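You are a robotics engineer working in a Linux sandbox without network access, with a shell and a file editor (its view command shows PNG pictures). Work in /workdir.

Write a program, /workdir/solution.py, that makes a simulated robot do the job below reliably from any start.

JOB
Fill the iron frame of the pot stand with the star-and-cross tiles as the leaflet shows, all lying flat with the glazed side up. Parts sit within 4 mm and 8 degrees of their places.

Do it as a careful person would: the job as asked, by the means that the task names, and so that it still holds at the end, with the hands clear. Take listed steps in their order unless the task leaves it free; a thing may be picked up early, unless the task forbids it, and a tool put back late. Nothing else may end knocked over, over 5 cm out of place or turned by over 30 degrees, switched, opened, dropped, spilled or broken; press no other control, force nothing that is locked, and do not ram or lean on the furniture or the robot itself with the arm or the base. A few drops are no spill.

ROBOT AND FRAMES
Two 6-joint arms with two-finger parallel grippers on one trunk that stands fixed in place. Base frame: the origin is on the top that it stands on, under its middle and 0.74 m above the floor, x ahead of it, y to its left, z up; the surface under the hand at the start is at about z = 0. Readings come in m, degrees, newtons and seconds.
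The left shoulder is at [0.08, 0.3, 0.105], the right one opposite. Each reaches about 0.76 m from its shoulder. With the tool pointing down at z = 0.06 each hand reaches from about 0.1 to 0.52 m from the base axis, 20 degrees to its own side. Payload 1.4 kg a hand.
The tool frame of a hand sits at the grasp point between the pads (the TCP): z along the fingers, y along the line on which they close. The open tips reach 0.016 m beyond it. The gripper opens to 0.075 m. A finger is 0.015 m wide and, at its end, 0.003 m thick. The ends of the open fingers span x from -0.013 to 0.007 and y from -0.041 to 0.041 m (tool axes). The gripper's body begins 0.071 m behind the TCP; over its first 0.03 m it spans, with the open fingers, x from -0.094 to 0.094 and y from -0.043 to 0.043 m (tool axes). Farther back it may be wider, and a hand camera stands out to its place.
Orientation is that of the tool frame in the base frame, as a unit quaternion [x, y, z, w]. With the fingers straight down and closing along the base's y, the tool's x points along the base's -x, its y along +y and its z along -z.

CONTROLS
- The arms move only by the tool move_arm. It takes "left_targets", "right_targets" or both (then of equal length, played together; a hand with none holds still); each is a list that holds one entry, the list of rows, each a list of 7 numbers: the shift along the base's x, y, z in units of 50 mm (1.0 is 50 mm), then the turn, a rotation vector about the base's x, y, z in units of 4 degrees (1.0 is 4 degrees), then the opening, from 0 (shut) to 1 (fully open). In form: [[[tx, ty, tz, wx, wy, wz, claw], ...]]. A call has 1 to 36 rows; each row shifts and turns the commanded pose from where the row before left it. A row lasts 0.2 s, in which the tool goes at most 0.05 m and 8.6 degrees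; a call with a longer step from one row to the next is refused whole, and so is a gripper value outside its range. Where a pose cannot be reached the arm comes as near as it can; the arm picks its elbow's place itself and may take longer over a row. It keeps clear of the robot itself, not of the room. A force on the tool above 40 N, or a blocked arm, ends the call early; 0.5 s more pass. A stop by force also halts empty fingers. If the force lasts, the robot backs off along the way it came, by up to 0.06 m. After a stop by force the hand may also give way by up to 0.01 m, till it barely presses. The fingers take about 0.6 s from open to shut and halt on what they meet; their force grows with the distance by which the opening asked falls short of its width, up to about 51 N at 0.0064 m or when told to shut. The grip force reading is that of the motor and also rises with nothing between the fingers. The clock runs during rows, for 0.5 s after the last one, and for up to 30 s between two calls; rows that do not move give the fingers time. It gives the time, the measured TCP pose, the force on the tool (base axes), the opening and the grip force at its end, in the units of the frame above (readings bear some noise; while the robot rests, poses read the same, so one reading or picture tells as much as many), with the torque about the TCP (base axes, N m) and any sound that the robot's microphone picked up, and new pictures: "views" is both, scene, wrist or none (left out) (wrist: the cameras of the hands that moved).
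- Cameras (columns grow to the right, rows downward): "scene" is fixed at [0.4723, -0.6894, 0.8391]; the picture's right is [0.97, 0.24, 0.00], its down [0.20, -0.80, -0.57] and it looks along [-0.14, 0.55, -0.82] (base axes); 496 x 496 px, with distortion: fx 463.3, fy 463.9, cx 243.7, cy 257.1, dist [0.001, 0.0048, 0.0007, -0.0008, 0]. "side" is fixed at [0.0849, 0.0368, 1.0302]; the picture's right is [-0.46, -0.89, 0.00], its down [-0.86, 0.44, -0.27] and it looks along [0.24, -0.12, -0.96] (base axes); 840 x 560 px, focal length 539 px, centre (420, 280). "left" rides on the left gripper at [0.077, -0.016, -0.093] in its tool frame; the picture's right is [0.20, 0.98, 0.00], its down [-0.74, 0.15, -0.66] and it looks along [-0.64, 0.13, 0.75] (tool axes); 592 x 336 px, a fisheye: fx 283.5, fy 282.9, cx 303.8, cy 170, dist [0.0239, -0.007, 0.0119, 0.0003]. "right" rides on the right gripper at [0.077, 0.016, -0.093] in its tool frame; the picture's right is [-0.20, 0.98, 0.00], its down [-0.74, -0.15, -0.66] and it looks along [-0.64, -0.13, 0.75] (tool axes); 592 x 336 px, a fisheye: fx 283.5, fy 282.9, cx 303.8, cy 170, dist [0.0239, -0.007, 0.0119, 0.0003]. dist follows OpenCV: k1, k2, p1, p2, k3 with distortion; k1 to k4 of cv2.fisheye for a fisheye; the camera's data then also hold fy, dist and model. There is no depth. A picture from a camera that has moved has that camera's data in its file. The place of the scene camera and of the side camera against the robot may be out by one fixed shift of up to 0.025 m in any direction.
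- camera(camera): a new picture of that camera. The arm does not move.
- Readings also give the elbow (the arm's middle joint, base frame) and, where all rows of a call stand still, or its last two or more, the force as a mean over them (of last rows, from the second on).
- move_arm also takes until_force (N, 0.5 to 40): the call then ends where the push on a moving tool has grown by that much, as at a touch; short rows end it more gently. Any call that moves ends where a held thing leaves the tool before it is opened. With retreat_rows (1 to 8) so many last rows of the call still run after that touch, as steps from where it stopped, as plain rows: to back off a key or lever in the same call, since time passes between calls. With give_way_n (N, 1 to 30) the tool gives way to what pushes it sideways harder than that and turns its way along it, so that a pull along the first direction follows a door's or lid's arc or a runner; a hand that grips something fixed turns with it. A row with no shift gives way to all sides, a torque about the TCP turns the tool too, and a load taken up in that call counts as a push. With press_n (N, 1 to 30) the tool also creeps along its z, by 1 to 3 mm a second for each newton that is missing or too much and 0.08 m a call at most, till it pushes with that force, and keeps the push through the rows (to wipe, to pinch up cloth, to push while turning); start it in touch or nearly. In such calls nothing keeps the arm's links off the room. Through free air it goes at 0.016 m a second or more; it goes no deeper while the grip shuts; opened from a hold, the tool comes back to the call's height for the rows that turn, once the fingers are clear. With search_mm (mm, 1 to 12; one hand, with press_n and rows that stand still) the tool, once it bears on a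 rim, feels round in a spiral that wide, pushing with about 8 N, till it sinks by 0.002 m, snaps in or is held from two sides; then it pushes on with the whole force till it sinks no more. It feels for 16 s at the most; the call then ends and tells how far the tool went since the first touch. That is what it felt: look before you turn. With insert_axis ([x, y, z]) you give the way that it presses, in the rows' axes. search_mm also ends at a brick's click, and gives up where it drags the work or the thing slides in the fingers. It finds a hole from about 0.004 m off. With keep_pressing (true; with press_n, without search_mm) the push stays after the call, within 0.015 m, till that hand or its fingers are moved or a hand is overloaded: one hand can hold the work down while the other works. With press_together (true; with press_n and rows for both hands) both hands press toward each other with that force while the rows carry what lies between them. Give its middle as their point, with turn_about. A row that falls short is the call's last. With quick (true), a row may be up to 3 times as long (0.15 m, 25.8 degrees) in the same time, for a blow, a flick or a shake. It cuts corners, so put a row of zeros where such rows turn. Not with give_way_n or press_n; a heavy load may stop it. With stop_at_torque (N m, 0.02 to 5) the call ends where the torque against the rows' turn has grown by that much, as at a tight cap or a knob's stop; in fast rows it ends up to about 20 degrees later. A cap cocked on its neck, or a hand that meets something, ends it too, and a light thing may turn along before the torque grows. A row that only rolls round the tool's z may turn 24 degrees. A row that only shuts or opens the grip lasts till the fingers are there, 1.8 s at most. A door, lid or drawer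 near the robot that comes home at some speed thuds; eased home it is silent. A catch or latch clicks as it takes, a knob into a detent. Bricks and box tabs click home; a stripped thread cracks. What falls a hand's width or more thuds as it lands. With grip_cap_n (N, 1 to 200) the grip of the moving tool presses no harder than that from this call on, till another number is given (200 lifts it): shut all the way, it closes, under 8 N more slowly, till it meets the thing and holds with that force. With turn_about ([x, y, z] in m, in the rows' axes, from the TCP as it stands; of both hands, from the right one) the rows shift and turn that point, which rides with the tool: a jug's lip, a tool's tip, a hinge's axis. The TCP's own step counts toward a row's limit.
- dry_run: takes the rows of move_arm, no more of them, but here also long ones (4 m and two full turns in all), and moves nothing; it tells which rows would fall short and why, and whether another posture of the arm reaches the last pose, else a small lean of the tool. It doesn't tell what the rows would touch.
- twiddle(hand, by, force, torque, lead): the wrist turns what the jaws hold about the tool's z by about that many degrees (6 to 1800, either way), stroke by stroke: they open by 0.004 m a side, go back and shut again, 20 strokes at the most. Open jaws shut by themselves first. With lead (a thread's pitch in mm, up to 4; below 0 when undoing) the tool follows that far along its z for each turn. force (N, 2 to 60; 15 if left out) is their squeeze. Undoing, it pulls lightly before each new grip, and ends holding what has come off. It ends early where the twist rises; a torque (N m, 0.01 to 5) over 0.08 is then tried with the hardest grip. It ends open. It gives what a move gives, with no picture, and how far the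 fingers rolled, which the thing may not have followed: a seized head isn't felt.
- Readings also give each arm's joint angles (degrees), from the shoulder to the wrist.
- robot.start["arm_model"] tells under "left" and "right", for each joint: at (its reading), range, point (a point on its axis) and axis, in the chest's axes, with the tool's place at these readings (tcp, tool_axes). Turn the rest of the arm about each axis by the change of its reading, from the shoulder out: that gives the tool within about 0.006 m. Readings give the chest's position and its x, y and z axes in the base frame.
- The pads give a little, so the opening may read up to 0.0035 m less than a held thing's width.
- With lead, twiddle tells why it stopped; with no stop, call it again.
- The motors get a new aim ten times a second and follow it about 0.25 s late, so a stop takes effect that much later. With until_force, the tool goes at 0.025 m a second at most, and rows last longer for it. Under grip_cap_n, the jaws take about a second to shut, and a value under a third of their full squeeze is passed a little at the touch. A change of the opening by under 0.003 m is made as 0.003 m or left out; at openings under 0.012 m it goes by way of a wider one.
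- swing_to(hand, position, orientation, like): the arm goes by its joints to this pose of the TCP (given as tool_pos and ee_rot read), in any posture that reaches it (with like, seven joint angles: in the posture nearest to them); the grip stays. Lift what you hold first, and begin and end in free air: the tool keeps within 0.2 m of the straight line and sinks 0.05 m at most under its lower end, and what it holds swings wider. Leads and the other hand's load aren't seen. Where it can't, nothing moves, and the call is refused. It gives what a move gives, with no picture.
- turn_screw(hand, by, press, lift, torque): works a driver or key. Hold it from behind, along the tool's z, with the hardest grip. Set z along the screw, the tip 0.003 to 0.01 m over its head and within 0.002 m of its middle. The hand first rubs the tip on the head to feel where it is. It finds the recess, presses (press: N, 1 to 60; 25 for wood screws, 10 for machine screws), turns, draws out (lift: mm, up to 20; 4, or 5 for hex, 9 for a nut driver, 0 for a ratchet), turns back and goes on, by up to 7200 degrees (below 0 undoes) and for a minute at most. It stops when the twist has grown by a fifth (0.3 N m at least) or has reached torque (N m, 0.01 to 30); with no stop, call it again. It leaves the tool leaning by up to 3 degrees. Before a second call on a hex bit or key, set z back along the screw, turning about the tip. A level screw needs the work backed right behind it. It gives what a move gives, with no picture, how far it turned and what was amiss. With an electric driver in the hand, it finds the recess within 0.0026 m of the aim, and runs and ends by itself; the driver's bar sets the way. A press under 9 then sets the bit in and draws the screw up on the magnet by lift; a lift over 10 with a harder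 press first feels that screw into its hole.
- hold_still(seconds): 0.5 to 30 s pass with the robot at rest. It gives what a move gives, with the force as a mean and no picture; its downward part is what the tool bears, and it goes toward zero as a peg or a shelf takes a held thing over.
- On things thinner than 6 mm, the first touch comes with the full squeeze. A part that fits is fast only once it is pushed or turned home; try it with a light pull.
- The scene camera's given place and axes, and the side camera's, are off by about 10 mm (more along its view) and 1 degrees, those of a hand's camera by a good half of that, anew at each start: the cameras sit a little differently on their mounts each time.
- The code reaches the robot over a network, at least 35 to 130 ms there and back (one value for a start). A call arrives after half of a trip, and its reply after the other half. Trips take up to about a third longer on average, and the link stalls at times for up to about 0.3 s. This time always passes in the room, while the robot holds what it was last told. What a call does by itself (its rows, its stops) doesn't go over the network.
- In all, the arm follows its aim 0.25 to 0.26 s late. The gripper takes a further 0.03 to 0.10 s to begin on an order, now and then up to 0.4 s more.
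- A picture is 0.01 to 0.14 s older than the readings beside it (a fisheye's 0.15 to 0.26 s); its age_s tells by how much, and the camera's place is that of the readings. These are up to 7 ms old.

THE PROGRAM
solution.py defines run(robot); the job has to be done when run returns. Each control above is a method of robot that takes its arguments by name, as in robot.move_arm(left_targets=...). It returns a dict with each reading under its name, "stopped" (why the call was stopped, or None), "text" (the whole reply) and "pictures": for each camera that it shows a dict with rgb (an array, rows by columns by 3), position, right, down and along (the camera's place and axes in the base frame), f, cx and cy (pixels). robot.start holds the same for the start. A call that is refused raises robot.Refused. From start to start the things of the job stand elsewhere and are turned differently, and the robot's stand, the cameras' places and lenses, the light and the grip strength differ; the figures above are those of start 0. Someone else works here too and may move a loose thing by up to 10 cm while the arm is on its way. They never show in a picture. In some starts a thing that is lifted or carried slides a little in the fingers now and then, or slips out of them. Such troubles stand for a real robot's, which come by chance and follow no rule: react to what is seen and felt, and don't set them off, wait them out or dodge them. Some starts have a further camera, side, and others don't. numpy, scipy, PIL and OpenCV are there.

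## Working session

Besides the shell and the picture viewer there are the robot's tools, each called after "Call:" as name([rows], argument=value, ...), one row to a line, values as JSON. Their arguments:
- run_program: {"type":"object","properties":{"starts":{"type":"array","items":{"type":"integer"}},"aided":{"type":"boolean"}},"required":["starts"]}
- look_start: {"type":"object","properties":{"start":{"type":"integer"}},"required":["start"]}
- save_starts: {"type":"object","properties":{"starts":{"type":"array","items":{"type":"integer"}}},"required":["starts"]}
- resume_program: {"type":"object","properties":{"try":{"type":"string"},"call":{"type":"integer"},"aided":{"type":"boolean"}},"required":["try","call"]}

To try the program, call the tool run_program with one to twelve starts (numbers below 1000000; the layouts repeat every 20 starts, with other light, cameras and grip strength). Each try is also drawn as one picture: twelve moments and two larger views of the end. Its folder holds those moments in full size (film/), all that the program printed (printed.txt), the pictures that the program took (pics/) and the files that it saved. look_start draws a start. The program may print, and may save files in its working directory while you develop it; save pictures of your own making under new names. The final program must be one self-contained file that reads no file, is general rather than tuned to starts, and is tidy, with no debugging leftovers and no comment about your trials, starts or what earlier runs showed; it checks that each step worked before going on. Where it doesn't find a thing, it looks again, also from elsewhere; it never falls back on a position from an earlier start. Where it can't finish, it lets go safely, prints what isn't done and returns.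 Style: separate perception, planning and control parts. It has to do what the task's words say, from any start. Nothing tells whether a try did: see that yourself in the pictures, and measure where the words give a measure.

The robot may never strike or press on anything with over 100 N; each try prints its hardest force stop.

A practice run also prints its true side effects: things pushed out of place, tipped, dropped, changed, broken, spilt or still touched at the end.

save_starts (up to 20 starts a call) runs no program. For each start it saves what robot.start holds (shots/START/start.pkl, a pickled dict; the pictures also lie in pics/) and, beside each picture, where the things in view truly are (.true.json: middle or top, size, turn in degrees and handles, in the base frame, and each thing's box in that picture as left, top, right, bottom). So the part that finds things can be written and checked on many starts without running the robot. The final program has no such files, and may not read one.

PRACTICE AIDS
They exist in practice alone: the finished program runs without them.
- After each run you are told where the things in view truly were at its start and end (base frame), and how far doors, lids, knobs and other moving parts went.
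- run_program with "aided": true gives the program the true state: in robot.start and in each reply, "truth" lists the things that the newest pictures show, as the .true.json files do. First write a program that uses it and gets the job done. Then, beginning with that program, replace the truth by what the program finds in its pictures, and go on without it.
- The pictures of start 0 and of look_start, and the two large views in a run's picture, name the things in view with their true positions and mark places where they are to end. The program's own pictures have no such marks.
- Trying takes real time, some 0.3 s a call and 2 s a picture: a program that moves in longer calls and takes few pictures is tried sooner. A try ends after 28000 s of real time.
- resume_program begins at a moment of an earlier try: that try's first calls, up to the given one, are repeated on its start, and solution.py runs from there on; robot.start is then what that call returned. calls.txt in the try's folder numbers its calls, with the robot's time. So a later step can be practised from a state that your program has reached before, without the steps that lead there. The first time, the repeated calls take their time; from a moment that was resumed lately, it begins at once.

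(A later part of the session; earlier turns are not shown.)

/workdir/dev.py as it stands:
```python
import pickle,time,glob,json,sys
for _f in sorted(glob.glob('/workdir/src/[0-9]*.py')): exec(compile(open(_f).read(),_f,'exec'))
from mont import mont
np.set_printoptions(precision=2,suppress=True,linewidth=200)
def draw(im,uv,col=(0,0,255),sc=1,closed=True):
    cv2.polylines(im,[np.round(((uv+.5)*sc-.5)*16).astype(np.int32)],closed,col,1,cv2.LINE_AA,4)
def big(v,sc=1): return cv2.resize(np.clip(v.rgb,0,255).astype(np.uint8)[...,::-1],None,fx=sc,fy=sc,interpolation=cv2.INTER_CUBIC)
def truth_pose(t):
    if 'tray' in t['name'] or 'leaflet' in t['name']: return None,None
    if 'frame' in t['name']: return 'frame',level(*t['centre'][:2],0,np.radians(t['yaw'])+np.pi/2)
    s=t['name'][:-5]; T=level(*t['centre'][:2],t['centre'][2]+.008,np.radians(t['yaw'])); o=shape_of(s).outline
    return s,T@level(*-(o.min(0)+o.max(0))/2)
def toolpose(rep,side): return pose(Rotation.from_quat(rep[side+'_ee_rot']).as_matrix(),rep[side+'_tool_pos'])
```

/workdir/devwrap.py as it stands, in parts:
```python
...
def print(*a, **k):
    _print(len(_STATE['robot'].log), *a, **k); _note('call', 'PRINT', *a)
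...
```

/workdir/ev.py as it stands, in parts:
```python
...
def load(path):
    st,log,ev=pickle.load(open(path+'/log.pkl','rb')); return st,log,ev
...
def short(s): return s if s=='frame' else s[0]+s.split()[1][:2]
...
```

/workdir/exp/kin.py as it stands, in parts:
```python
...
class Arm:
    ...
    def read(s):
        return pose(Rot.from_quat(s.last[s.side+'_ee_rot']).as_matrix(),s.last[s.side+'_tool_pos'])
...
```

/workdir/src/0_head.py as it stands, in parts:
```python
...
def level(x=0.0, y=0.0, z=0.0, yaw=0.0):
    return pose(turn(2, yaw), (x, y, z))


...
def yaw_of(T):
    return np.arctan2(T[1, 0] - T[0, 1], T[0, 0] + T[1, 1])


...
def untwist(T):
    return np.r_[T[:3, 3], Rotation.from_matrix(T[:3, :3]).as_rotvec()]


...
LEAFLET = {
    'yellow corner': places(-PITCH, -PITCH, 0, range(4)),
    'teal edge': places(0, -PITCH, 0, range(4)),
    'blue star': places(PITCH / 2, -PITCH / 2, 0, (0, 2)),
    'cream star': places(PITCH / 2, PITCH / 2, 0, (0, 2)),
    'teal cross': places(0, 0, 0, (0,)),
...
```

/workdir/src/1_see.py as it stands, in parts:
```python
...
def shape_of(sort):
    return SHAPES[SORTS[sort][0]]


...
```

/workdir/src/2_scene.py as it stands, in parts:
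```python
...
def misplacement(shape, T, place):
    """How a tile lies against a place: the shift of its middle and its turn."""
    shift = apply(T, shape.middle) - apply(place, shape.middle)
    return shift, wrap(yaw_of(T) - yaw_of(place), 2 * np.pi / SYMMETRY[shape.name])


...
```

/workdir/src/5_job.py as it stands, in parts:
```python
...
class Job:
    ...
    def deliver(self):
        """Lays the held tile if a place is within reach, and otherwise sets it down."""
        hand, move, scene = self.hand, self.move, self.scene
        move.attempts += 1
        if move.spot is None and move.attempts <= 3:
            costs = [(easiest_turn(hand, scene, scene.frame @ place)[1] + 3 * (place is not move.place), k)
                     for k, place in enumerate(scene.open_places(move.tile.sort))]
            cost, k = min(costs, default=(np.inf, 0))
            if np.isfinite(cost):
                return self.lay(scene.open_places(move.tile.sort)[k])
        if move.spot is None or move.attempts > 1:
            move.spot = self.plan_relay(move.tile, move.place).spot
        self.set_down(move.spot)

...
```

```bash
        spin = easiest_turn(hand, scene, scene.frame @ place)[0]
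        by_wall = shape.name in ('corner', 'edge')
        aim = LOOSE_AIM if by_wall else FINE_AIM
        above = THICKNESS + 2.5 * MM

        def goal(local, height):
            return self.tool_for(scene.frame @ local @ spin, height)

        def line_up():
            hand.travel(goal(entry_pose(scene, shape, place)[0], above + 2 * MM), step=5 * MM)
            for _ in range(6):
                hand.settle(goal(entry_pose(scene, shape, place)[0], above), aim, 4)
                self.see_frame()
                entry, room = entry_pose(scene, shape, place)
                if np.all(np.abs(hand.miss(goal(entry, above))[0]) < 1.7 * aim):
                    break
            return entry

        def enters(entry):
            for height in THICKNESS + np.array([0.7, -1.2, -3.5]) * MM:
                hand.settle(goal(entry, height), aim, 3)
            self.see_frame()
            foot = apply(inv(scene.frame) @ hand.tool @ hand.load, shape.middle)[2] - THICKNESS
            return foot < LAID_TOP - 1.8 * MM

        self.go(goal(entry_pose(scene, shape, place)[0], LIFT))
        self.see_frame()
        for _ in range(3):
            entry = line_up()
            if enters(entry):
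                break
        else:
            raise Setback(f'the {tile.sort} tile does not go into its place')
        bite = -apply(inv(hand.load), np.array([[6.5 * MM, 0, TIP], [-6.5 * MM, 0, TIP]]))[:, 2].min()
        seat = max(MM, bite + 2 * MM - (LAID_TOP - FRAME_RIM if by_wall else 0))
        hand.travel(goal(entry, seat + MM), step=2 * MM)
        hand.settle(goal(entry, seat), LOOSE_AIM, 2)
        push = home_direction(shape, place) * (2.5 if by_wall else 1.2) * MM
        if push.any():
            hand.travel(goal(level(*push) @ place, seat), step=1.5 * MM)
            hand.settle(goal(level(*push) @ place, seat), 0.6 * LOOSE_AIM, 2)
        scene.observe(hand)
        tile.place, tile.flat = place, True
        tile.T = levelled(inv(scene.frame) @ hand.tool @ hand.load, LAID_TOP)
        scene.tiles.append(tile)
        self.let_go(hand.grip)
        self.see(tile)

    # ---- checking ----

    def amiss(self):
        return [tile for tile in self.scene.laid() if not (tile.flat and lies_at(tile.shape, tile.T, tile.place))]

    def look_over(self, tile):
        hand, T = over_tile(self.hands, self.scene, tile)
        self.use(hand)
        self.go(raised(T, LIFT), FULL_OPENING)
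        self.see(tile)

    def correct(self, tile):
        """Presses a tile down that stands proud in its place; takes up one that lies otherwise."""
        self.look_over(tile)
        if tile not in self.amiss():
            return
        tile.corrections += 1
        shift, angle = misplacement(tile.shape, tile.T, tile.place)
        top = apply(tile.T, tile.shape.face)[:, 2].max() - LAID_TOP
        if not tile.flat and top < THICKNESS - 2 * MM and norm(shift[:2]) < 4 * MM and tile.corrections <= 2:
            self.tamp(tile)
        else:
            tile.T, tile.place, tile.on_tray = self.scene.pose_of(tile), None, False

    def tamp(self, tile):
        """Presses on a tile's highest part with the shut fingers."""
        hand, scene = self.hand, self.scene
        face = tile.shape.face[depth_in(tile.shape.outline, tile.shape.face[:, :2]) > 3.5 * MM]
        face = apply(scene.pose_of(tile), face)
        point = face[(face[:, 2] - 0.03 * norm(face - scene.middle_of(tile), axis=1)).argmax()]
        T = pose(hand.tool[:3, :3], point) @ level(z=-TIP)
        hand.travel(raised(T, 8 * MM), claw=0, step=8 * MM)
        hand.settle(raised(T, 5 * MM), LOOSE_AIM, 3)
        hand.travel(raised(T, LAID_TOP - point[2] - 3 * MM), step=2 * MM)
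        self.look_over(tile)

    def inspect(self):
        """Looks at the finished work from above, and closely at each tile that this leaves in doubt."""
        self.use(min(self.hands, key=lambda hand: norm(self.scene.frame[:2, 3] - hand.chain.base[:2])))
        unseen = self.scene.laid()
        for short_by in (0.06, 0.0):
            self.go(self.viewpoint_on(self.hand, self.scene.frame[:3, 3], short_by), FULL_OPENING)
            seen = self.scene.observe(self.hand, most_laid=len(self.scene.tiles))
            unseen = [tile for tile in unseen if tile not in seen or seen[tile].seen < 0.7]
        for tile in unseen:
            self.look_over(tile)
        return not self.amiss()

    # ---- the whole ----

    def advance(self):
        """Takes the next step. Returns whether the job is done."""
        scene = self.scene
        sorts = [sort for sort in LEAFLET if scene.open_places(sort)]
        waiting = [hand for hand in (self.left, self.right) if not hand.calibrated]
        if waiting:
            self.survey(waiting[0])
        elif scene.frame is None or self.frame_lost:
            if not self.search(self.last_loss if scene.frame is None else scene.frame[:3, 3]):
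                raise Impasse('the frame is nowhere to be seen')
            self.frame_lost = False
        elif self.hand.held:
            self.deliver()
        elif self.amiss():
            self.correct(self.amiss()[0])
        elif sorts:
            self.fetch(sorts[0])
        else:
            return self.inspect()
        return False

    def regroup(self):
        """After a setback, finds out whether the fingers still hold their tile."""
        hand, tile = self.hand, self.hand.held
        hand.held = None
        with suppress(Interrupted):
            hand.wait(3)
        if tile and hand.opening >= EMPTY:
            hand.held = tile
        elif tile:
            self.last_loss = apply(hand.tool @ hand.load, tile.shape.middle)

    def withdraw(self):
        """Lowers whatever is still held, lets go and takes the hand clear."""
        hand = self.hand
        if hand.held:
            with suppress(Interrupted):
                hand.travel(raised(hand.tool, THICKNESS - (hand.tool @ hand.load)[2, 3]), step=3 * MM)
            with suppress(Interrupted):
                self.let_go(hand.grip)
        with suppress(Interrupted):
            self.park()

    def run(self):
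        done, setbacks = False, 0
        try:
            for _ in range(120):
                try:
                    done = self.advance()
                except (Setback, Interrupted, self.hand.robot.Refused) as trouble:
                    print(f'Setback: {trouble}.')
                    setbacks += 1
                    self.regroup()
                if done or setbacks > MOST_SETBACKS:
                    break
        except Impasse as reason:
            print(f'Cannot go on: {reason}.')
        self.withdraw()
        if done:
            print('All tiles lie flat in their places.')
        for sort in LEAFLET:
            wrong = len(self.scene.open_places(sort)) + sum(tile.sort == sort for tile in self.amiss())
            if wrong:
                print(f'Not done: {wrong} of {len(LEAFLET[sort])} {sort} tiles.')


def run(robot):
    Job(robot).run()
E
python - <<'E'
import sys; sys.path.insert(0,'/workdir')
from sub import *
sub('0',"import itertools\n","import itertools\nfrom contextlib import suppress\n")
sub('4',"        self.mount = MOUNTS[side]\n","        self.mount, self.calibrated = MOUNTS[side], False\n")
s=open('/workdir/devwrap.py').read()
s=s.replace("'tamp', 'finish', 'inspect', 'turn_over', 'recover')","'tamp', 'withdraw', 'inspect', 'correct', 'regroup', 'shove', 'right_up')")
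s=s.replace("def run(robot):","""_entry = entry_pose
def entry_pose(*a):
    out = _entry(*a); _STATE['room'] = out[1]; return out
_print = print
def print(*a, **k):
    _print(len(_STATE['robot'].log), *a, **k); _note('call', 'PRINT', *a)
def run(robot):""").replace("lag=hand.lag.copy(),","lag=hand.lag.copy(), room=_STATE.get('room'),")
open('/workdir/devwrap.py','w').write(s)
E
./build.sh; python -m pyflakes solution.py 2>/dev/null | head; cat t8.py | head -40
```

```text
1839 solution.py
from dev import *
class R: pass
def world(s):
    th={}
    for f in glob.glob(f'shots/{s}/pics/*.true.json'):
        for t in json.load(open(f))['things']: th[(t['name'],tuple(t['centre']))]=t
    sc=Scene()
    for t in th.values():
        k,T=truth_pose(t)
        if k=='frame': sc.frame=T
        elif k: sc.tiles.append(Tile(k,T,True))
    r=R(); r.start=pickle.load(open(f'shots/{s}/start.pkl','rb'))
    return sc,r,[t for t in th.values() if 'leaflet' in t['name']]
if __name__=='__main__':
  for s in range(20):
    sc,r,lf=world(s); H=[Hand(r,'right'),Hand(r,'left')]; out=[]; t0=time.time()
    for h in H: h.error[2]=float(sys.argv[1])*DEG
    for sort,pl in LEAFLET.items():
        pl=list(pl)
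        while pl and sc.loose(sort):
            m,ok=best_assignment(H,sc,sc.loose(sort),pl); pl=[p for p in pl if p is not m.place]
            G=GRIPS[m.tile.shape.name]; n=len(G)//6; i=G.index(m.grip)
            if ok: out.append('%s%d/%d:%.1f'%(sort[0],i%n,[0,8,16,24,-8,-16][i//n],m.cost))
            else:
                best=min((relay_move(h,H,sc,m.tile,m.place,sp,np.full(len(sp),.02)) for h in H for sp in [np.array([[.25,0],[.3,0.02],[.3,-.42]])]),key=lambda m:m.cost)
                out.append('%s(%s%.1f)'%(sort[0],best.hand.side[0].upper(),best.cost))
            sc.tiles.remove(m.tile)
    fx=apply(sc.frame,at_height(grid(*[(-FRAME_OUTER,FRAME_OUTER)]*2)))[...,0].max()
    print(s,' '.join(out),'| gap',[round((t['centre'][0]-t['size'][1]/2-fx)*1000) for t in lf][:1],[t['yaw'] for t in lf][:1])
```

```bash
cd /workdir && ls runs/007_start2 | head -20; cat runs/007_start2/printed.txt | head; du -sh runs/007_start2; cat > rep.py <<'E'
from ev import *
def report(p):
    st,log,ev=load(p); out=[]
    last=None
    for kw,r in log:
        if r.get('truth') and any('frame' in t['name'] for t in r['truth']) and (last is None or sum('tile' in t['name'] for t in r['truth'])>=14 or sum('tile' in t['name'] for t in last)<14): last=r['truth']
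    s=''
    if last:
        tr=[(truth_pose(t),t) for t in last]; F=[T for (k,T),t in tr if k=='frame'][0]; F=F@level(yaw=-round(yaw_of(F)/(np.pi/2))*np.pi/2); e=[]
        for (k,T),t in tr:
            if k in LEAFLET:
                m=min((misplacement(shape_of(k),inv(F)@T,pl) for pl in LEAFLET[k]),key=lambda m:norm(m[0])); e.append((norm(m[0])*1e3,abs(m[1])*57.3,t['tilt']))
        e=np.array(e); s='ok%d worst %s'%(((e<(4,8,3)).all(1)).sum(),e.max(0).round(1)) if len(e) else ''
    # rooms at the last look before each let_go
    rooms=[]; tries=[]; n=0; slips=[]; prev=None
    for e in ev:
        if e[2]=='obs':
            o=e[3]; n+=1
            if o['load'] is not None and prev is not None:
                d=untwist(inv(prev)@o['load'])
                if norm(d[:3])>.002 or norm(d[3:])>.05: slips.append('%d:%s(%.0fmm,%.0f)'%(e[0],short(o['held']),norm(d[:3])*1e3,norm(d[3:])*57))
            prev=o['load']
        elif e[2]=='call' and e[3]=='lay': n=0
        elif e[2]=='call' and e[3]=='let_go' and o.get('room') is not None and o['held']: rooms.append('%.1f/%d'%(o['room']*1e3,n))
    calls=[e[3] for e in ev if e[2]=='call']
    print(p[5:],'%ds'%log[-1][1]['time'],len(log),s,{k:calls.count(k) for k in ('search','set_down','correct','tamp','shove') if k in calls},'slips',slips)
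    if '-r' in sys.argv: print('    ',' '.join(rooms))
    for l in open(p+'/printed.txt').read().splitlines():
        if 'calls' not in l and 'All tiles' not in l: print('    ',l[:160])
for a in sys.argv[1:]:
    if a[0]!='-':
        for p in sorted(glob.glob('runs/%s*'%a)): report(p)
E
```

```text
calls.txt
film
film.png
log.pkl
pics
printed.txt
solution.py
Setback: the teal edge tile is not where it was
Setback: the teal edge tile is not where it was
Setback: the teal edge tile is not where it was
Setback: the teal edge tile is not where it was
calls 759 time 1102.0
123M	runs/007_start2
```

Call:
run_program(starts=[7,14,1,3], aided=true)

```text
start 7: the program ran to its end; ended at 3967 s after 2935 calls; force stops 0; side effects: none; picture: runs/008_start7/film.png
truly, at the start (base frame, m): iron tile frame middle [0.41, -0.218, 0.009], turned -56.0 degrees; teal edge tile middle [0.273, -0.451, 0.014], turned -94.0 degrees; yellow corner tile middle [0.344, -0.574, 0.014], turned -96.0 degrees; cream star tile middle [0.463, 0.13, 0.014], turned -92.0 degrees; teal edge tile middle [0.342, -0.449, 0.014], turned -87.0 degrees; yellow corner tile middle [0.416, -0.57, 0.014], turned -81.0 degrees; yellow corner tile middle [0.482, -0.573, 0.014], turned -90.0 degrees; teal edge tile middle [0.411, -0.451, 0.014], turned -92.0 degrees; blue star tile middle [0.463, -0.01, 0.014], turned -85.0 degrees; blue star tile middle [0.287, 0.13, 0.014], turned -99.0 degrees; teal edge tile middle [0.48, -0.448, 0.014], turned -85.0 degrees; cream star tile middle [0.287, -0.01, 0.014], turned -78.0 degrees; yellow corner tile middle [0.279, -0.571, 0.014], turned -86.0 degrees; teal cross tile middle [0.375, 0.06, 0.014], turned -85.0 degrees;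 edge tile tray middle [0.375, -0.5, 0.007], turned -90.0 degrees; star tile tray middle [0.375, 0.06, 0.007], turned -90.0 degrees
truly, at the end (base frame, m): iron tile frame middle [0.409, -0.216, 0.009], turned -56.0 degrees; teal edge tile middle [0.381, -0.173, 0.029], turned -141.0 degrees; yellow corner tile middle [0.485, -0.23, 0.015], turned 124.0 degrees; cream star tile middle [0.398, 0.146, 0.014], turned -86.0 degrees; teal edge tile middle [0.439, -0.261, 0.015], turned 33.0 degrees; yellow corner tile middle [0.334, -0.2, 0.015], turned -56.0 degrees; yellow corner tile middle [0.425, -0.139, 0.015], turned -146.0 degrees; teal edge tile middle [0.456, -0.187, 0.015], turned 123.0 degrees; blue star tile middle [0.463, -0.01, 0.014], turned -85.0 degrees; blue star tile middle [0.287, 0.13, 0.014], turned -99.0 degrees; teal edge tile middle [0.363, -0.245, 0.015], turned -57.0 degrees; cream star tile middle [0.287, -0.01, 0.014], turned -78.0 degrees; yellow corner tile middle [0.394, -0.291, 0.015], turned 36.0 degrees; teal cross tile middle [0.413, -0.166, 0.015], turned 55.0 degrees; edge tile tray middle [0.375, -0.5, 0.007], turned -90.0 degrees; pot stand leaflet middle [0.644, -0.24, 0.133], turned -90.0 degrees
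56 Setback: the yellow corner tile is not where it was.
360 Setback: the teal edge tile is not where it was.
392 Setback: the fingers do not get down beside the teal edge tile.
429 Setback: the fingers do not get to the teal edge tile.
500 Setback: the fingers do not get to the teal edge tile.
511 Setback: the fingers do not get down beside the teal edge tile.
565 Setback: the teal edge tile does not go into its place.
608 Setback: the teal edge tile does not go into its place.
654 Setback: the teal edge tile does not go into its place.
762 Setback: the teal edge tile is not where it was.
918 Setback: the teal edge tile does not go into its place.
1044 Setback: the teal edge tile does not go into its place.
1170 Setback: the teal edge tile does not go into its place.
1401 Setback: the teal edge tile does not go into its place.
1527 Setback: the teal edge tile does not go into its place.
1653 Setback: the teal edge tile does not go into its place.
1807 Setback: the teal edge tile does not go into its place.
1934 Setback: the teal edge tile does not go into its place.
2061 Setback: the teal edge tile does not go into its place.
2218 Setback: the teal edge tile does not go into its place.
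2345 Setback: the teal edge tile does not go into its place.
2500 Setback: the teal edge tile does not go into its place.
2561 Setback: the teal edge tile does not go into its place.
2606 Setback: the teal edge tile does not go into its place.
2637 Setback: the teal edge tile is not where it was.
2699 Setback: the teal edge tile does not go into its place.
2738 Setback: the teal edge tile does not go into its place.
2777 Setback: the teal edge tile does not go into its place.
2851 Setback: the teal edge tile does not go into its place.
2887 Setback: the teal edge tile does not go into its place.
2928 Setback: the teal edge tile does not go into its place.
2935 Not done: 1 of 4 teal edge tiles.
2935 Not done: 2 of 2 blue star tiles.
2935 Not done: 2 of 2 cream star tiles.
2935 Not done: 1 of 1 teal cross tiles.
2935 calls 2935 time 3966.8

start 14: the program ran to its end; ended at 1053 s after 674 calls; force stops 0; side effects: none; picture: runs/008_start14/film.png
truly, at the start (base frame, m): iron tile frame middle [0.312, -0.21, 0.009], turned -64.0 degrees; teal edge tile middle [0.219, -0.448, 0.014], turned -98.0 degrees; yellow corner tile middle [0.281, -0.576, 0.014], turned -100.0 degrees; cream star tile middle [0.394, 0.131, 0.014], turned -92.0 degrees; teal edge tile middle [0.288, -0.451, 0.014], turned -91.0 degrees; yellow corner tile middle [0.354, -0.576, 0.014], turned -85.0 degrees; yellow corner tile middle [0.419, -0.584, 0.014], turned -94.0 degrees; teal edge tile middle [0.357, -0.457, 0.014], turned -96.0 degrees; blue star tile middle [0.395, -0.009, 0.014], turned -85.0 degrees; blue star tile middle [0.218, 0.131, 0.014], turned -99.0 degrees; teal edge tile middle [0.426, -0.46, 0.014], turned -89.0 degrees; cream star tile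 middle [0.219, -0.009, 0.014], turned -78.0 degrees; yellow corner tile middle [0.216, -0.568, 0.014], turned -90.0 degrees; teal cross tile middle [0.306, 0.061, 0.014], turned -85.0 degrees; edge tile tray middle [0.318, -0.504, 0.007], turned -94.0 degrees; star tile tray middle [0.306, 0.061, 0.007], turned -90.0 degrees
truly, at the end (base frame, m): iron tile frame middle [0.312, -0.21, 0.009], turned -64.0 degrees; teal edge tile middle [0.262, -0.234, 0.015], turned -64.0 degrees; yellow corner tile middle [0.238, -0.186, 0.015], turned -63.0 degrees; cream star tile middle [0.329, -0.163, 0.015], turned -154.0 degrees; teal edge tile middle [0.337, -0.259, 0.015], turned 26.0 degrees; yellow corner tile middle [0.336, -0.136, 0.015], turned -154.0 degrees; yellow corner tile middle [0.386, -0.235, 0.015], turned 116.0 degrees; teal edge tile middle [0.286, -0.161, 0.015], turned -154.0 degrees; blue star tile middle [0.361, -0.227, 0.015], turned 162.0 degrees; blue star tile middle [0.262, -0.194, 0.015], turned 28.0 degrees; teal edge tile middle [0.362, -0.187, 0.015], turned 116.0 degrees; cream star tile middle [0.297, -0.258, 0.015], turned -153.0 degrees; yellow corner tile middle [0.286, -0.283, 0.015], turned 26.0 degrees; teal cross tile middle [0.312, -0.211, 0.015], turned -63.0 degrees; edge tile tray middle [0.318, -0.504, 0.007], turned -94.0 degrees; pot stand leaflet middle [0.597, -0.22, 0.133], turned -90.0 degrees
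404 Setback: the blue star tile is not where it was.
674 All tiles lie flat in their places.
674 calls 674 time 1052.5

start 1: the program ran to its end; ended at 2701 s after 1798 calls; force stops 0; side effects: none; picture: runs/008_start1/film.png
truly, at the start (base frame, m): iron tile frame middle [0.355, -0.223, 0.009], turned -75.0 degrees; teal edge tile middle [0.273, -0.451, 0.014], turned -94.0 degrees; yellow corner tile middle [0.344, -0.574, 0.014], turned -96.0 degrees; cream star tile middle [0.42, 0.134, 0.014], turned -86.0 degrees; teal edge tile middle [0.342, -0.449, 0.014], turned -87.0 degrees; yellow corner tile middle [0.416, -0.57, 0.014], turned -81.0 degrees; yellow corner tile middle [0.482, -0.573, 0.014], turned -90.0 degrees; teal edge tile middle [0.411, -0.451, 0.014], turned -92.0 degrees; blue star tile middle [0.435, -0.005, 0.014], turned -79.0 degrees; blue star tile middle [0.245, 0.115, 0.014], turned -93.0 degrees; teal edge tile middle [0.48, -0.448, 0.014], turned -85.0 degrees; cream star tile middle [0.26, -0.024, 0.014], turned -72.0 degrees; yellow corner tile middle [0.279, -0.571, 0.014], turned -86.0 degrees; teal cross tile middle [0.34, 0.055, 0.014], turned -79.0 degrees; edge tile tray middle [0.375, -0.5, 0.007], turned -90.0 degrees; star tile tray middle [0.34, 0.055, 0.007], turned -84.0 degrees
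truly, at the end (base frame, m): iron tile frame middle [0.355, -0.223, 0.009], turned -75.0 degrees; teal edge tile middle [0.404, -0.212, 0.031], turned 105.0 degrees; yellow corner tile middle [0.423, -0.262, 0.015], turned 105.0 degrees; cream star tile middle [0.42, 0.134, 0.014], turned -86.0 degrees; teal edge tile middle [0.369, -0.276, 0.015], turned 15.0 degrees; yellow corner tile middle [0.317, -0.291, 0.015], turned 15.0 degrees; yellow corner tile middle [0.288, -0.184, 0.015], turned -74.0 degrees; teal edge tile middle [0.302, -0.237, 0.015], turned -75.0 degrees; blue star tile middle [0.435, -0.005, 0.014], turned -79.0 degrees; blue star tile middle [0.245, 0.115, 0.014], turned -93.0 degrees; teal edge tile middle [0.342, -0.173, 0.015], turned -163.0 degrees; cream star tile middle [0.26, -0.024, 0.014], turned -72.0 degrees; yellow corner tile middle [0.393, -0.159, 0.015], turned -163.0 degrees; teal cross tile middle [0.395, -0.225, 0.015], turned 180.0 degrees; edge tile tray middle [0.375, -0.5, 0.007], turned -90.0 degrees; star tile tray middle [0.34, 0.055, 0.007], turned -84.0 degrees
205 Setback: the teal edge tile is not where it was.
704 Setback: the fingers do not get down beside the teal edge tile.
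716 Setback: the fingers do not get down beside the teal edge tile.
730 Setback: the fingers do not get down beside the teal edge tile.
742 Setback: the fingers do not get down beside the teal edge tile.
795 Setback: the fingers do not get down beside the teal edge tile.
807 Setback: the fingers do not get down beside the teal edge tile.
818 Setback: the fingers do not get down beside the teal edge tile.
829 Setback: the fingers do not get down beside the teal edge tile.
841 Setback: the fingers do not get down beside the teal edge tile.
864 Setback: the fingers do not get to the teal edge tile.
916 Setback: the fingers do not get down beside the teal edge tile.
930 Setback: the fingers do not get down beside the teal edge tile.
958 Setback: the teal edge tile is not where it was.
1021 Setback: the teal edge tile does not go into its place.
1059 Setback: the teal edge tile does not go into its place.
1090 Setback: the teal edge tile does not go into its place.
1154 Setback: the teal edge tile does not go into its place.
1195 Setback: the teal edge tile does not go into its place.
1234 Setback: the teal edge tile does not go into its place.
1297 Setback: the teal edge tile does not go into its place.
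1337 Setback: the teal edge tile does not go into its place.
1379 Setback: the teal edge tile does not go into its place.
1452 Setback: the teal edge tile does not go into its place.
1496 Setback: the teal edge tile does not go into its place.
1530 Setback: the teal edge tile does not go into its place.
1599 Setback: the teal edge tile does not go into its place.
1639 Setback: the teal edge tile does not go into its place.
1681 Setback: the teal edge tile does not go into its place.
1753 Setback: the teal edge tile does not go into its place.
1791 Setback: the teal edge tile does not go into its place.
1798 Not done: 1 of 4 teal edge tiles.
1798 Not done: 2 of 2 blue star tiles.
1798 Not done: 2 of 2 cream star tiles.
1798 Not done: 1 of 1 teal cross tiles.
1798 calls 1798 time 2700.6

start 3: the program ran to its end; ended at 1150 s after 769 calls; force stops 0; side effects: none; picture: runs/008_start3/film.png
truly, at the start (base frame, m): iron tile frame middle [0.405, -0.176, 0.009], turned -90.0 degrees; teal edge tile middle [0.273, -0.451, 0.014], turned -94.0 degrees; yellow corner tile middle [0.344, -0.574, 0.014], turned -96.0 degrees; cream star tile middle [0.456, 0.137, 0.014], turned -94.0 degrees; teal edge tile middle [0.342, -0.449, 0.014], turned -87.0 degrees; yellow corner tile middle [0.416, -0.57, 0.014], turned -81.0 degrees; yellow corner tile middle [0.482, -0.573, 0.014], turned -90.0 degrees; teal edge tile middle [0.411, -0.451, 0.014], turned -92.0 degrees; blue star tile middle [0.45, -0.003, 0.014], turned -87.0 degrees; blue star tile middle [0.28, 0.144, 0.014], turned -101.0 degrees; teal edge tile middle [0.48, -0.448, 0.014], turned -85.0 degrees; cream star tile middle [0.274, 0.004, 0.014], turned -80.0 degrees; yellow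 corner tile middle [0.279, -0.571, 0.014], turned -86.0 degrees; teal cross tile middle [0.365, 0.07, 0.014], turned -87.0 degrees; edge tile tray middle [0.375, -0.5, 0.007], turned -90.0 degrees; star tile tray middle [0.365, 0.07, 0.007], turned -92.0 degrees
truly, at the end (base frame, m): iron tile frame middle [0.405, -0.176, 0.009], turned -90.0 degrees; teal edge tile middle [0.406, -0.121, 0.015], turned -180.0 degrees; yellow corner tile middle [0.351, -0.231, 0.015], turned 1.0 degrees; cream star tile middle [0.442, -0.139, 0.015], turned -46.0 degrees; teal edge tile middle [0.405, -0.231, 0.015], turned 0.0 degrees; yellow corner tile middle [0.35, -0.121, 0.015], turned -90.0 degrees; yellow corner tile middle [0.461, -0.231, 0.015], turned 91.0 degrees; teal edge tile middle [0.35, -0.176, 0.015], turned -90.0 degrees; blue star tile middle [0.368, -0.139, 0.015], turned -134.0 degrees; blue star tile middle [0.44, -0.212, 0.015], turned -135.0 degrees; teal edge tile middle [0.46, -0.177, 0.015], turned 90.0 degrees; cream star tile middle [0.368, -0.211, 0.015], turned 45.0 degrees; yellow corner tile middle [0.461, -0.121, 0.015], turned -180.0 degrees; teal cross tile middle [0.403, -0.176, 0.015], turned -90.0 degrees; edge tile tray middle [0.375, -0.5, 0.007], turned -90.0 degrees; star tile tray middle [0.365, 0.07, 0.007], turned -92.0 degrees
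200 Setback: the frame is not where it was.
211 Setback: the frame is not where it was.
222 Setback: the frame is not where it was.
438 Setback: the frame is not where it was.
718 Setback: the teal cross tile is not where it was.
769 All tiles lie flat in their places.
769 calls 769 time 1149.6
```

```bash
cd /workdir; python rep.py 008_start14 008_start3 -r; python ev.py 008_start7 0 20 | cut -c1-170; python ev.py 008_start7 350 400 | cut -c1-170; python ev.py 008_start1 0 24 | cut -c1-170;  python ev.py 008_start1 200 235 | cut -c1-170
```

```text
008_start14 1052s 674 ok13 worst [2.3 2.  0. ] {'search': 1, 'correct': 3, 'tamp': 1} slips []
     4.0/4 4.0/4 4.0/5 4.0/5 4.0/4 4.0/4 4.0/4 4.0/4 4.0/4 -1.0/5 0.6/5 0.9/5 1.4/16 -0.7/4
     404 Setback: the blue star tile is not where it was.
008_start3 1149s 769 ok13 worst [2. 1. 0.] {'search': 5, 'set_down': 2, 'correct': 2, 'tamp': 1} slips ['30:yco(4mm,4)']
     4.0/4 4.0/4 4.0/4 4.0/4 4.0/5 4.0/4 3.6/5 4.0/4 4.0/5 4.0/4 0.6/9 0.3/6 -0.8/5 -0.8/13 0.3/9 0.6/4
     200 Setback: the frame is not where it was.
     211 Setback: the frame is not where it was.
     222 Setback: the frame is not where it was.
     438 Setback: the frame is not where it was.
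     718 Setback: the teal cross tile is not where it was.
0 0s == survey left
4   survey l [371.  186.9 121.4] err [-0.1 -0.6  0.6] tcr0.93/1.0 cst0.95/1.0 cst0.95/1.0 
6   survey l [271.6  63.7 120.1] err [-2.6 -0.1  1. ] cst0.96/0.7 cst0.95/1.0 bst0.96/1.0 ted0.93/0.9 
8   survey l [182.  129.1 126.6] err [-2.1  0.2  1.1] cst0.95/1.0 bst0.93/0.8 
10   survey l [366.   24.2 125.4] err [-1.8  0.7  1.1] tcr0.96/1.0 cst0.95/1.0 bst0.93/1.0 
10 38s == survey right
10 38s == park 
15   survey r [ 296.3 -484.4  125.4] err [ 1.6  0.  -3.1] ted0.98/1.0 ted0.97/0.9 ted0.98/0.9 ted0.86/0.8 yco0.93/1.0 yco0.96/1.0 yco0.96/1.0 yco0.92/1.0 
17   survey r [ 281.8 -243.1  123.7] err [ 0.9 -0.2 -3.6] frame0.68/0.6 cst0.91/1.0 ted0.95/1.0 ted0.94/1.0 ted0.95/1.0 
17 71s == pick  right yellow corner lean0 cost0.0
19   see r [ 263.2 -563.7   61.9] err [-0.1  0.5 -3.7] yco0.85/1.0 yco0.95/1.0 
353   lay r [ 340.9 -244.8   36.5] err [ 3.7  0.4 -3.1] frame0.70/0.6 ted0.94/0.8 yco0.96/1.0 ted*0.95/0.8 load [19.1  5.1 10.8] w8.1
353 547s == let_go 
358   see r [ 340.4 -244.1   65.9] err [ 3.7  0.2 -2.9] frame0.80/0.6 ted0.96/1.0 yco0.96/1.0 ted0.97/1.0 yco0.92/1.0 
358 554s == pick  right teal edge lean16 cost0.9
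360   see r [ 466.  -467.2   62.3] err [ 3.7  0.2 -2.9]  
360 561s == PRINT Setback: the teal edge tile is not where it was.
360 561s == regroup 
361 563s == park 
362 566s == plan_relay  
364   plan_relay l [270.   59.7 123.2] err [-2.2  0.2  0.7] bst0.96/1.0 cst0.95/0.9 ted0.94/0.8 
367   plan_relay l [179.  128.  125.3] err [-2.6  0.2  1. ] bst0.93/0.7 
370   plan_relay l [364.3  25.8 128.3] err [-1.7  0.9  1. ] tcr0.96/1.0 ted0.95/1.0 cst0.96/0.7 
373   plan_relay l [369.8 186.6 124. ] err [-0.3 -0.2  0.8] cst0.95/1.0 bst0.95/0.5 tcr0.94/1.0 
376   plan_relay l [294.4 487.5 123.5] err [-0.3 -0.2  0.8]  
377 596s == pick  left teal edge lean0 cost19.6
379   see l [369.5  40.4  64.3] err [-1.6  0.1  0.9] ted0.91/1.0 tcr0.93/1.0 cst0.96/0.9 
382   see l [368.7  37.1  44. ] err [-1.3  0.1  1. ] ted0.91/1.0 tcr0.92/1.0 cst0.96/0.7 
385   see l [366.9  35.9  42.3] err [-2.   0.2  1.1] ted0.90/1.0 tcr0.92/1.0 cst0.96/0.7 
392 620s == PRINT Setback: the fingers do not get down beside the teal edge tile.
392 620s == regroup 
393 621s == park 
395 629s == pick  right teal edge lean16 cost3.5
397   see r [344.4  54.3  59.5] err [ 0.2 -1.3 -2.2] ted0.97/1.0 tcr0.97/1.0 bst0.96/0.6 
0 0s == survey left
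4   survey l [369.6 188.3 124.8] err [2.4 1.5 2.5] tcr0.95/1.0 bst0.96/0.8 
6   survey l [273.9  62.6 119.3] err [-0.9  1.7  2.5] tcr0.95/1.0 cst0.98/1.0 bst0.94/1.0 
8   survey l [181.6 128.7 124. ] err [-3.   2.   1.8] tcr0.89/1.0 cst0.97/0.9 bst0.96/1.0 
8 29s == survey right
8 29s == park 
13   survey r [ 295.6 -484.5  127. ] err [ 2.6  2.4 -4.5] ted0.98/1.0 ted0.97/1.0 ted0.97/1.0 yco0.93/0.9 yco0.93/1.0 yco0.90/1.0 yco0.92/1.0 
15   survey r [ 282.5 -243.6  121.1] err [-0.5  2.1 -4.4] frame0.91/0.8 cst0.93/1.0 ted0.95/1.0 ted0.94/1.0 ted0.94/1.0 
17   survey r [ 369.4 -187.7  124.5] err [-1.   2.  -4.2] frame0.94/0.6 bst0.95/0.8 ted0.86/1.0 
17 72s == pick  right yellow corner lean0 cost0.0
19   see r [ 277.6 -551.7   64.2] err [-0.3  2.8 -4.7] yco0.92/1.0 yco0.96/1.0 ted0.96/0.8 
21   see r [ 283.8 -549.8   44.7] err [ 0.1  2.9 -4.6] yco0.93/1.0 yco0.95/1.0 ted0.96/0.7 
203   see r [ 368.9 -282.5   62.6] err [ 1.   2.5 -4.4] frame0.76/0.7 ted0.95/1.0 yco0.95/1.0 yco0.74/1.0 yco0.93/0.9 
203 352s == pick  right teal edge lean8 cost0.3
205   see r [ 409.4 -460.5   62.3] err [ 2.6  2.2 -4.6] ted0.96/0.9 
205 358s == PRINT Setback: the teal edge tile is not where it was.
205 358s == regroup 
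206 359s == search  
208   search r [ 396.6 -455.3  123.7] err [ 2.3  2.5 -4.2] ted0.96/0.9 ted0.93/1.0 
208 362s == pick  right teal edge lean8 cost0.3
210   see r [ 403.4 -508.    60.4] err [ 2.1  2.4 -4.5] ted0.94/1.0 
215   see r [ 406.6 -504.    41.3] err [ 2.   2.2 -4.6] ted0.93/1.0 
222   see r [ 405.4 -503.4   28.4] err [ 1.   2.7 -4.8] ted0.90/0.9 ted0.95/0.5 
226   see r [ 403.7 -503.2   30.9] err [ 0.9  2.9 -4.9] ted0.90/0.9 ted0.95/0.5 
229   pick r [ 402.3 -502.2   58.9] err [ 1.5  2.8 -4.7] ted0.96/1.0 ted*0.90/0.8 load [19.  -0.3  7.1] w19.1
229 390s == lay 
231   see_frame r [ 307.9 -240.    63.4] err [ 2.2  1.9 -3.8] frame0.92/0.7 yco0.95/1.0 yco0.82/1.0 ted0.94/0.7 yco0.89/0.8 ted*0.91/0.8 load [18.8 -0.2  7.5] w18.7
233   see_frame r [ 308.1 -240.6   52.2] err [ 2.2  1.7 -4. ] frame0.92/0.7 yco0.85/1.0 yco0.93/1.0 ted0.92/0.6 yco0.92/0.6 ted*0.90/0.8 load [18.9 -0.2  7.3] w18.7
```

```bash
cd /workdir && wc -l src/*.py && cat src/0_head.py
```

```text
  203 src/0_head.py
  308 src/1_see.py
  425 src/2_scene.py
  269 src/3_plan.py
  166 src/4_hand.py
  423 src/5_job.py
 1794 total
"""Lays the star-and-cross tiles into the iron frame of the pot stand.

All lengths are in metres and all angles in radians; a pose is a 4 x 4 matrix.
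A tile's pose lies on its glazed face, at the centre of its pattern. The frame's
pose lies on the table under its middle, x along the side that leads away from
the robot.
"""
import itertools
from contextlib import suppress

import cv2
import numpy as np
from numpy.linalg import inv, norm
from scipy.spatial.transform import Rotation

MM = 0.001
DEG = np.pi / 180


# =============================================================================
# Geometry
# =============================================================================

def pose(rotation=np.eye(3), position=(0, 0, 0)):
    T = np.eye(4)
    T[:3, :3] = rotation
    T[:3, 3] = position
    return T


def turn(axis, angle):
    """Rotation matrix (or an array of them) about coordinate axis 0, 1 or 2."""
    angle = np.asarray(angle, float)
    j, k = (axis + 1) % 3, (axis + 2) % 3
    R = np.zeros(angle.shape + (3, 3))
    R[..., axis, axis] = 1
    R[..., j, j] = R[..., k, k] = np.cos(angle)
    R[..., k, j] = np.sin(angle)
    R[..., j, k] = -np.sin(angle)
    return R


def level(x=0.0, y=0.0, z=0.0, yaw=0.0):
    return pose(turn(2, yaw), (x, y, z))


def downward(x, y, z, yaw=0.0, lean=0.0):
    """A tool pose with the fingers down, leaning forward about their closing line."""
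    return pose(turn(2, yaw) @ turn(1, np.pi - lean), (x, y, z))


def raised(T, height):
    return level(z=height) @ T


def yaw_of(T):
    return np.arctan2(T[1, 0] - T[0, 1], T[0, 0] + T[1, 1])


def tilt_of(T):
    return np.arccos(np.clip(T[2, 2], -1, 1))


def levelled(T, z):
    return level(T[0, 3], T[1, 3], z, yaw_of(T))


def wrap(angle, period=2 * np.pi):
    return (angle + period / 2) % period - period / 2


def twist(v):
    return pose(Rotation.from_rotvec(v[3:]).as_matrix(), v[:3])


def untwist(T):
    return np.r_[T[:3, 3], Rotation.from_matrix(T[:3, :3]).as_rotvec()]


def difference(A, B):
    """Shift and rotation vector, in base axes, that take pose A to pose B."""
    spin = Rotation.from_matrix(B[:3, :3] @ A[:3, :3].T).as_rotvec()
    return np.r_[B[:3, 3] - A[:3, 3], spin]


def moved(T, d):
    """The inverse of difference()."""
    return pose(Rotation.from_rotvec(d[3:]).as_matrix() @ T[:3, :3], T[:3, 3] + d[:3])


def apply(T, points):
    return points @ T[:3, :3].T + T[:3, 3]


def at_height(xy, z=0.0):
    return np.concatenate([xy, np.full(xy.shape[:-1] + (1,), z)], -1)


def grid(xs, ys):
    return np.stack(np.meshgrid(xs, ys), -1)


def spread(x, y, z, roll, pitch, yaw):
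    """Standard deviations of a pose, given in millimetres and degrees."""
    return np.array([x * MM, y * MM, z * MM, roll * DEG, pitch * DEG, yaw * DEG])


def jacobian(f, n, step=1e-5):
    """Value and forward-difference Jacobian of f at the zero vector of length n."""
    value = f(np.zeros(n))
    return value, np.stack([(f(e * step) - value) / step for e in np.eye(n)], -1)


def depth_in(polygon, points):
    """Distance of points from a polygon's border: positive inside, negative outside."""
    nearest = np.full(points.shape[:-1], np.inf)
    inside = np.zeros(points.shape[:-1], bool)
    for a, b in zip(polygon, np.roll(polygon, -1, 0)):
        e = b - a
        dx, dy = points[..., 0] - a[0], points[..., 1] - a[1]
        t = np.clip((dx * e[0] + dy * e[1]) / (e @ e), 0, 1)
        nearest = np.minimum(nearest, np.hypot(dx - t * e[0], dy - t * e[1]))
        inside ^= ((dy >= 0) != (dy >= e[1])) & ((dx * e[1] - dy * e[0]) * e[1] < 0)
    return np.where(inside, nearest, -nearest)


def along_border(polygon, per_side):
    ends = zip(polygon, np.roll(polygon, -1, 0))
    return np.concatenate([np.linspace(a, b, per_side, endpoint=False) for a, b in ends])


# =============================================================================
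# The kit and the leaflet
# =============================================================================

PITCH = 72 * MM             # period of the star-and-cross pattern
JOINT = 0.6 * MM            # each tile is this much smaller all round than its cell
THICKNESS = 16 * MM
TRAY_FLOOR = 6 * MM
FRAME_OUTER, FRAME_INNER = 84.5 * MM, 72.5 * MM
FRAME_RIM, FRAME_FLOOR = 18 * MM, 7 * MM
LAID_TOP = FRAME_FLOOR + THICKNESS

# Shape, then the colours of the ground, the petals and the petals' eyes.
TEAL = ((45, 125, 130), (12, 58, 72), (150, 195, 200))
SORTS = {
    'yellow corner': ('corner', ((200, 155, 60), (115, 62, 28), (230, 220, 195))),
    'teal edge': ('edge', TEAL),
    'blue star': ('star', ((25, 28, 95), (225, 225, 222), (185, 150, 70))),
    'cream star': ('star', ((225, 220, 212), (110, 45, 30), (25, 25, 100))),
    'teal cross': ('cross', TEAL),
}
SYMMETRY = {'corner': 1, 'edge': 1, 'star': 8, 'cross': 4}


def places(x, y, yaw, quarters):
    return [level(yaw=k * np.pi / 2) @ level(x, y, LAID_TOP, yaw) for k in quarters]


# The leaflet's steps in their order, each with its places in the frame.
LEAFLET = {
    'yellow corner': places(-PITCH, -PITCH, 0, range(4)),
    'teal edge': places(0, -PITCH, 0, range(4)),
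    'blue star': places(PITCH / 2, -PITCH / 2, 0, (0, 2)),
    'cream star': places(PITCH / 2, PITCH / 2, 0, (0, 2)),
    'teal cross': places(0, 0, 0, (0,)),
}


def outline_of(shape):
    """An edge tile is the +y half of a cross, a corner tile its +x +y quarter."""
    tip = PITCH / 2
    a = tip / np.sqrt(2)
    b = tip - a
    quarter = np.array([[tip, 0], [a, b], [a, a] if shape == 'star' else [b, b], [b, a]])
    whole = np.concatenate([quarter @ turn(2, k * np.pi / 2)[:2, :2].T for k in range(4)])
    cell = {'edge': whole[:9], 'corner': np.r_[whole[:5], [[0, 0]]]}.get(shape, whole)
    side = np.roll(cell, -1, 0) - cell
    after = side[:, ::-1] * (-1, 1) / norm(side, axis=1)[:, None]
    before = np.roll(after, 1, 0)
    return cell + JOINT * (after + before) / (1 + (after * before).sum(1))[:, None]


def painting_of(shape, points):
    """How deep points lie within the petals and within the petals' eyes."""
    radius = norm(points, axis=-1) / MM
    bearing = np.arctan2(points[..., 1], points[..., 0])
    sector = np.pi / (4 if shape == 'star' else 2)

    def petals(start, end, half_width, phase=0.0):
        angle = wrap(bearing + phase, sector)
        share = (radius * np.cos(angle) - start) / (end - start)
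        depth = half_width * np.sin(np.pi * share) - np.abs(radius * np.sin(angle))
        return np.where((share > 0) & (share < 1), depth, -1)

    if shape == 'star':
        outer = np.maximum(petals(7, 31.5, 4.5), petals(17, 23, 1.2, sector / 2))
        inner = petals(12, 26, 2)
    else:
        outer, inner = petals(7, 32, 6), petals(12.5, 26.5, 2)
    return np.maximum(5.6 - radius, outer) * MM, np.maximum(2.9 - radius, inner) * MM
```

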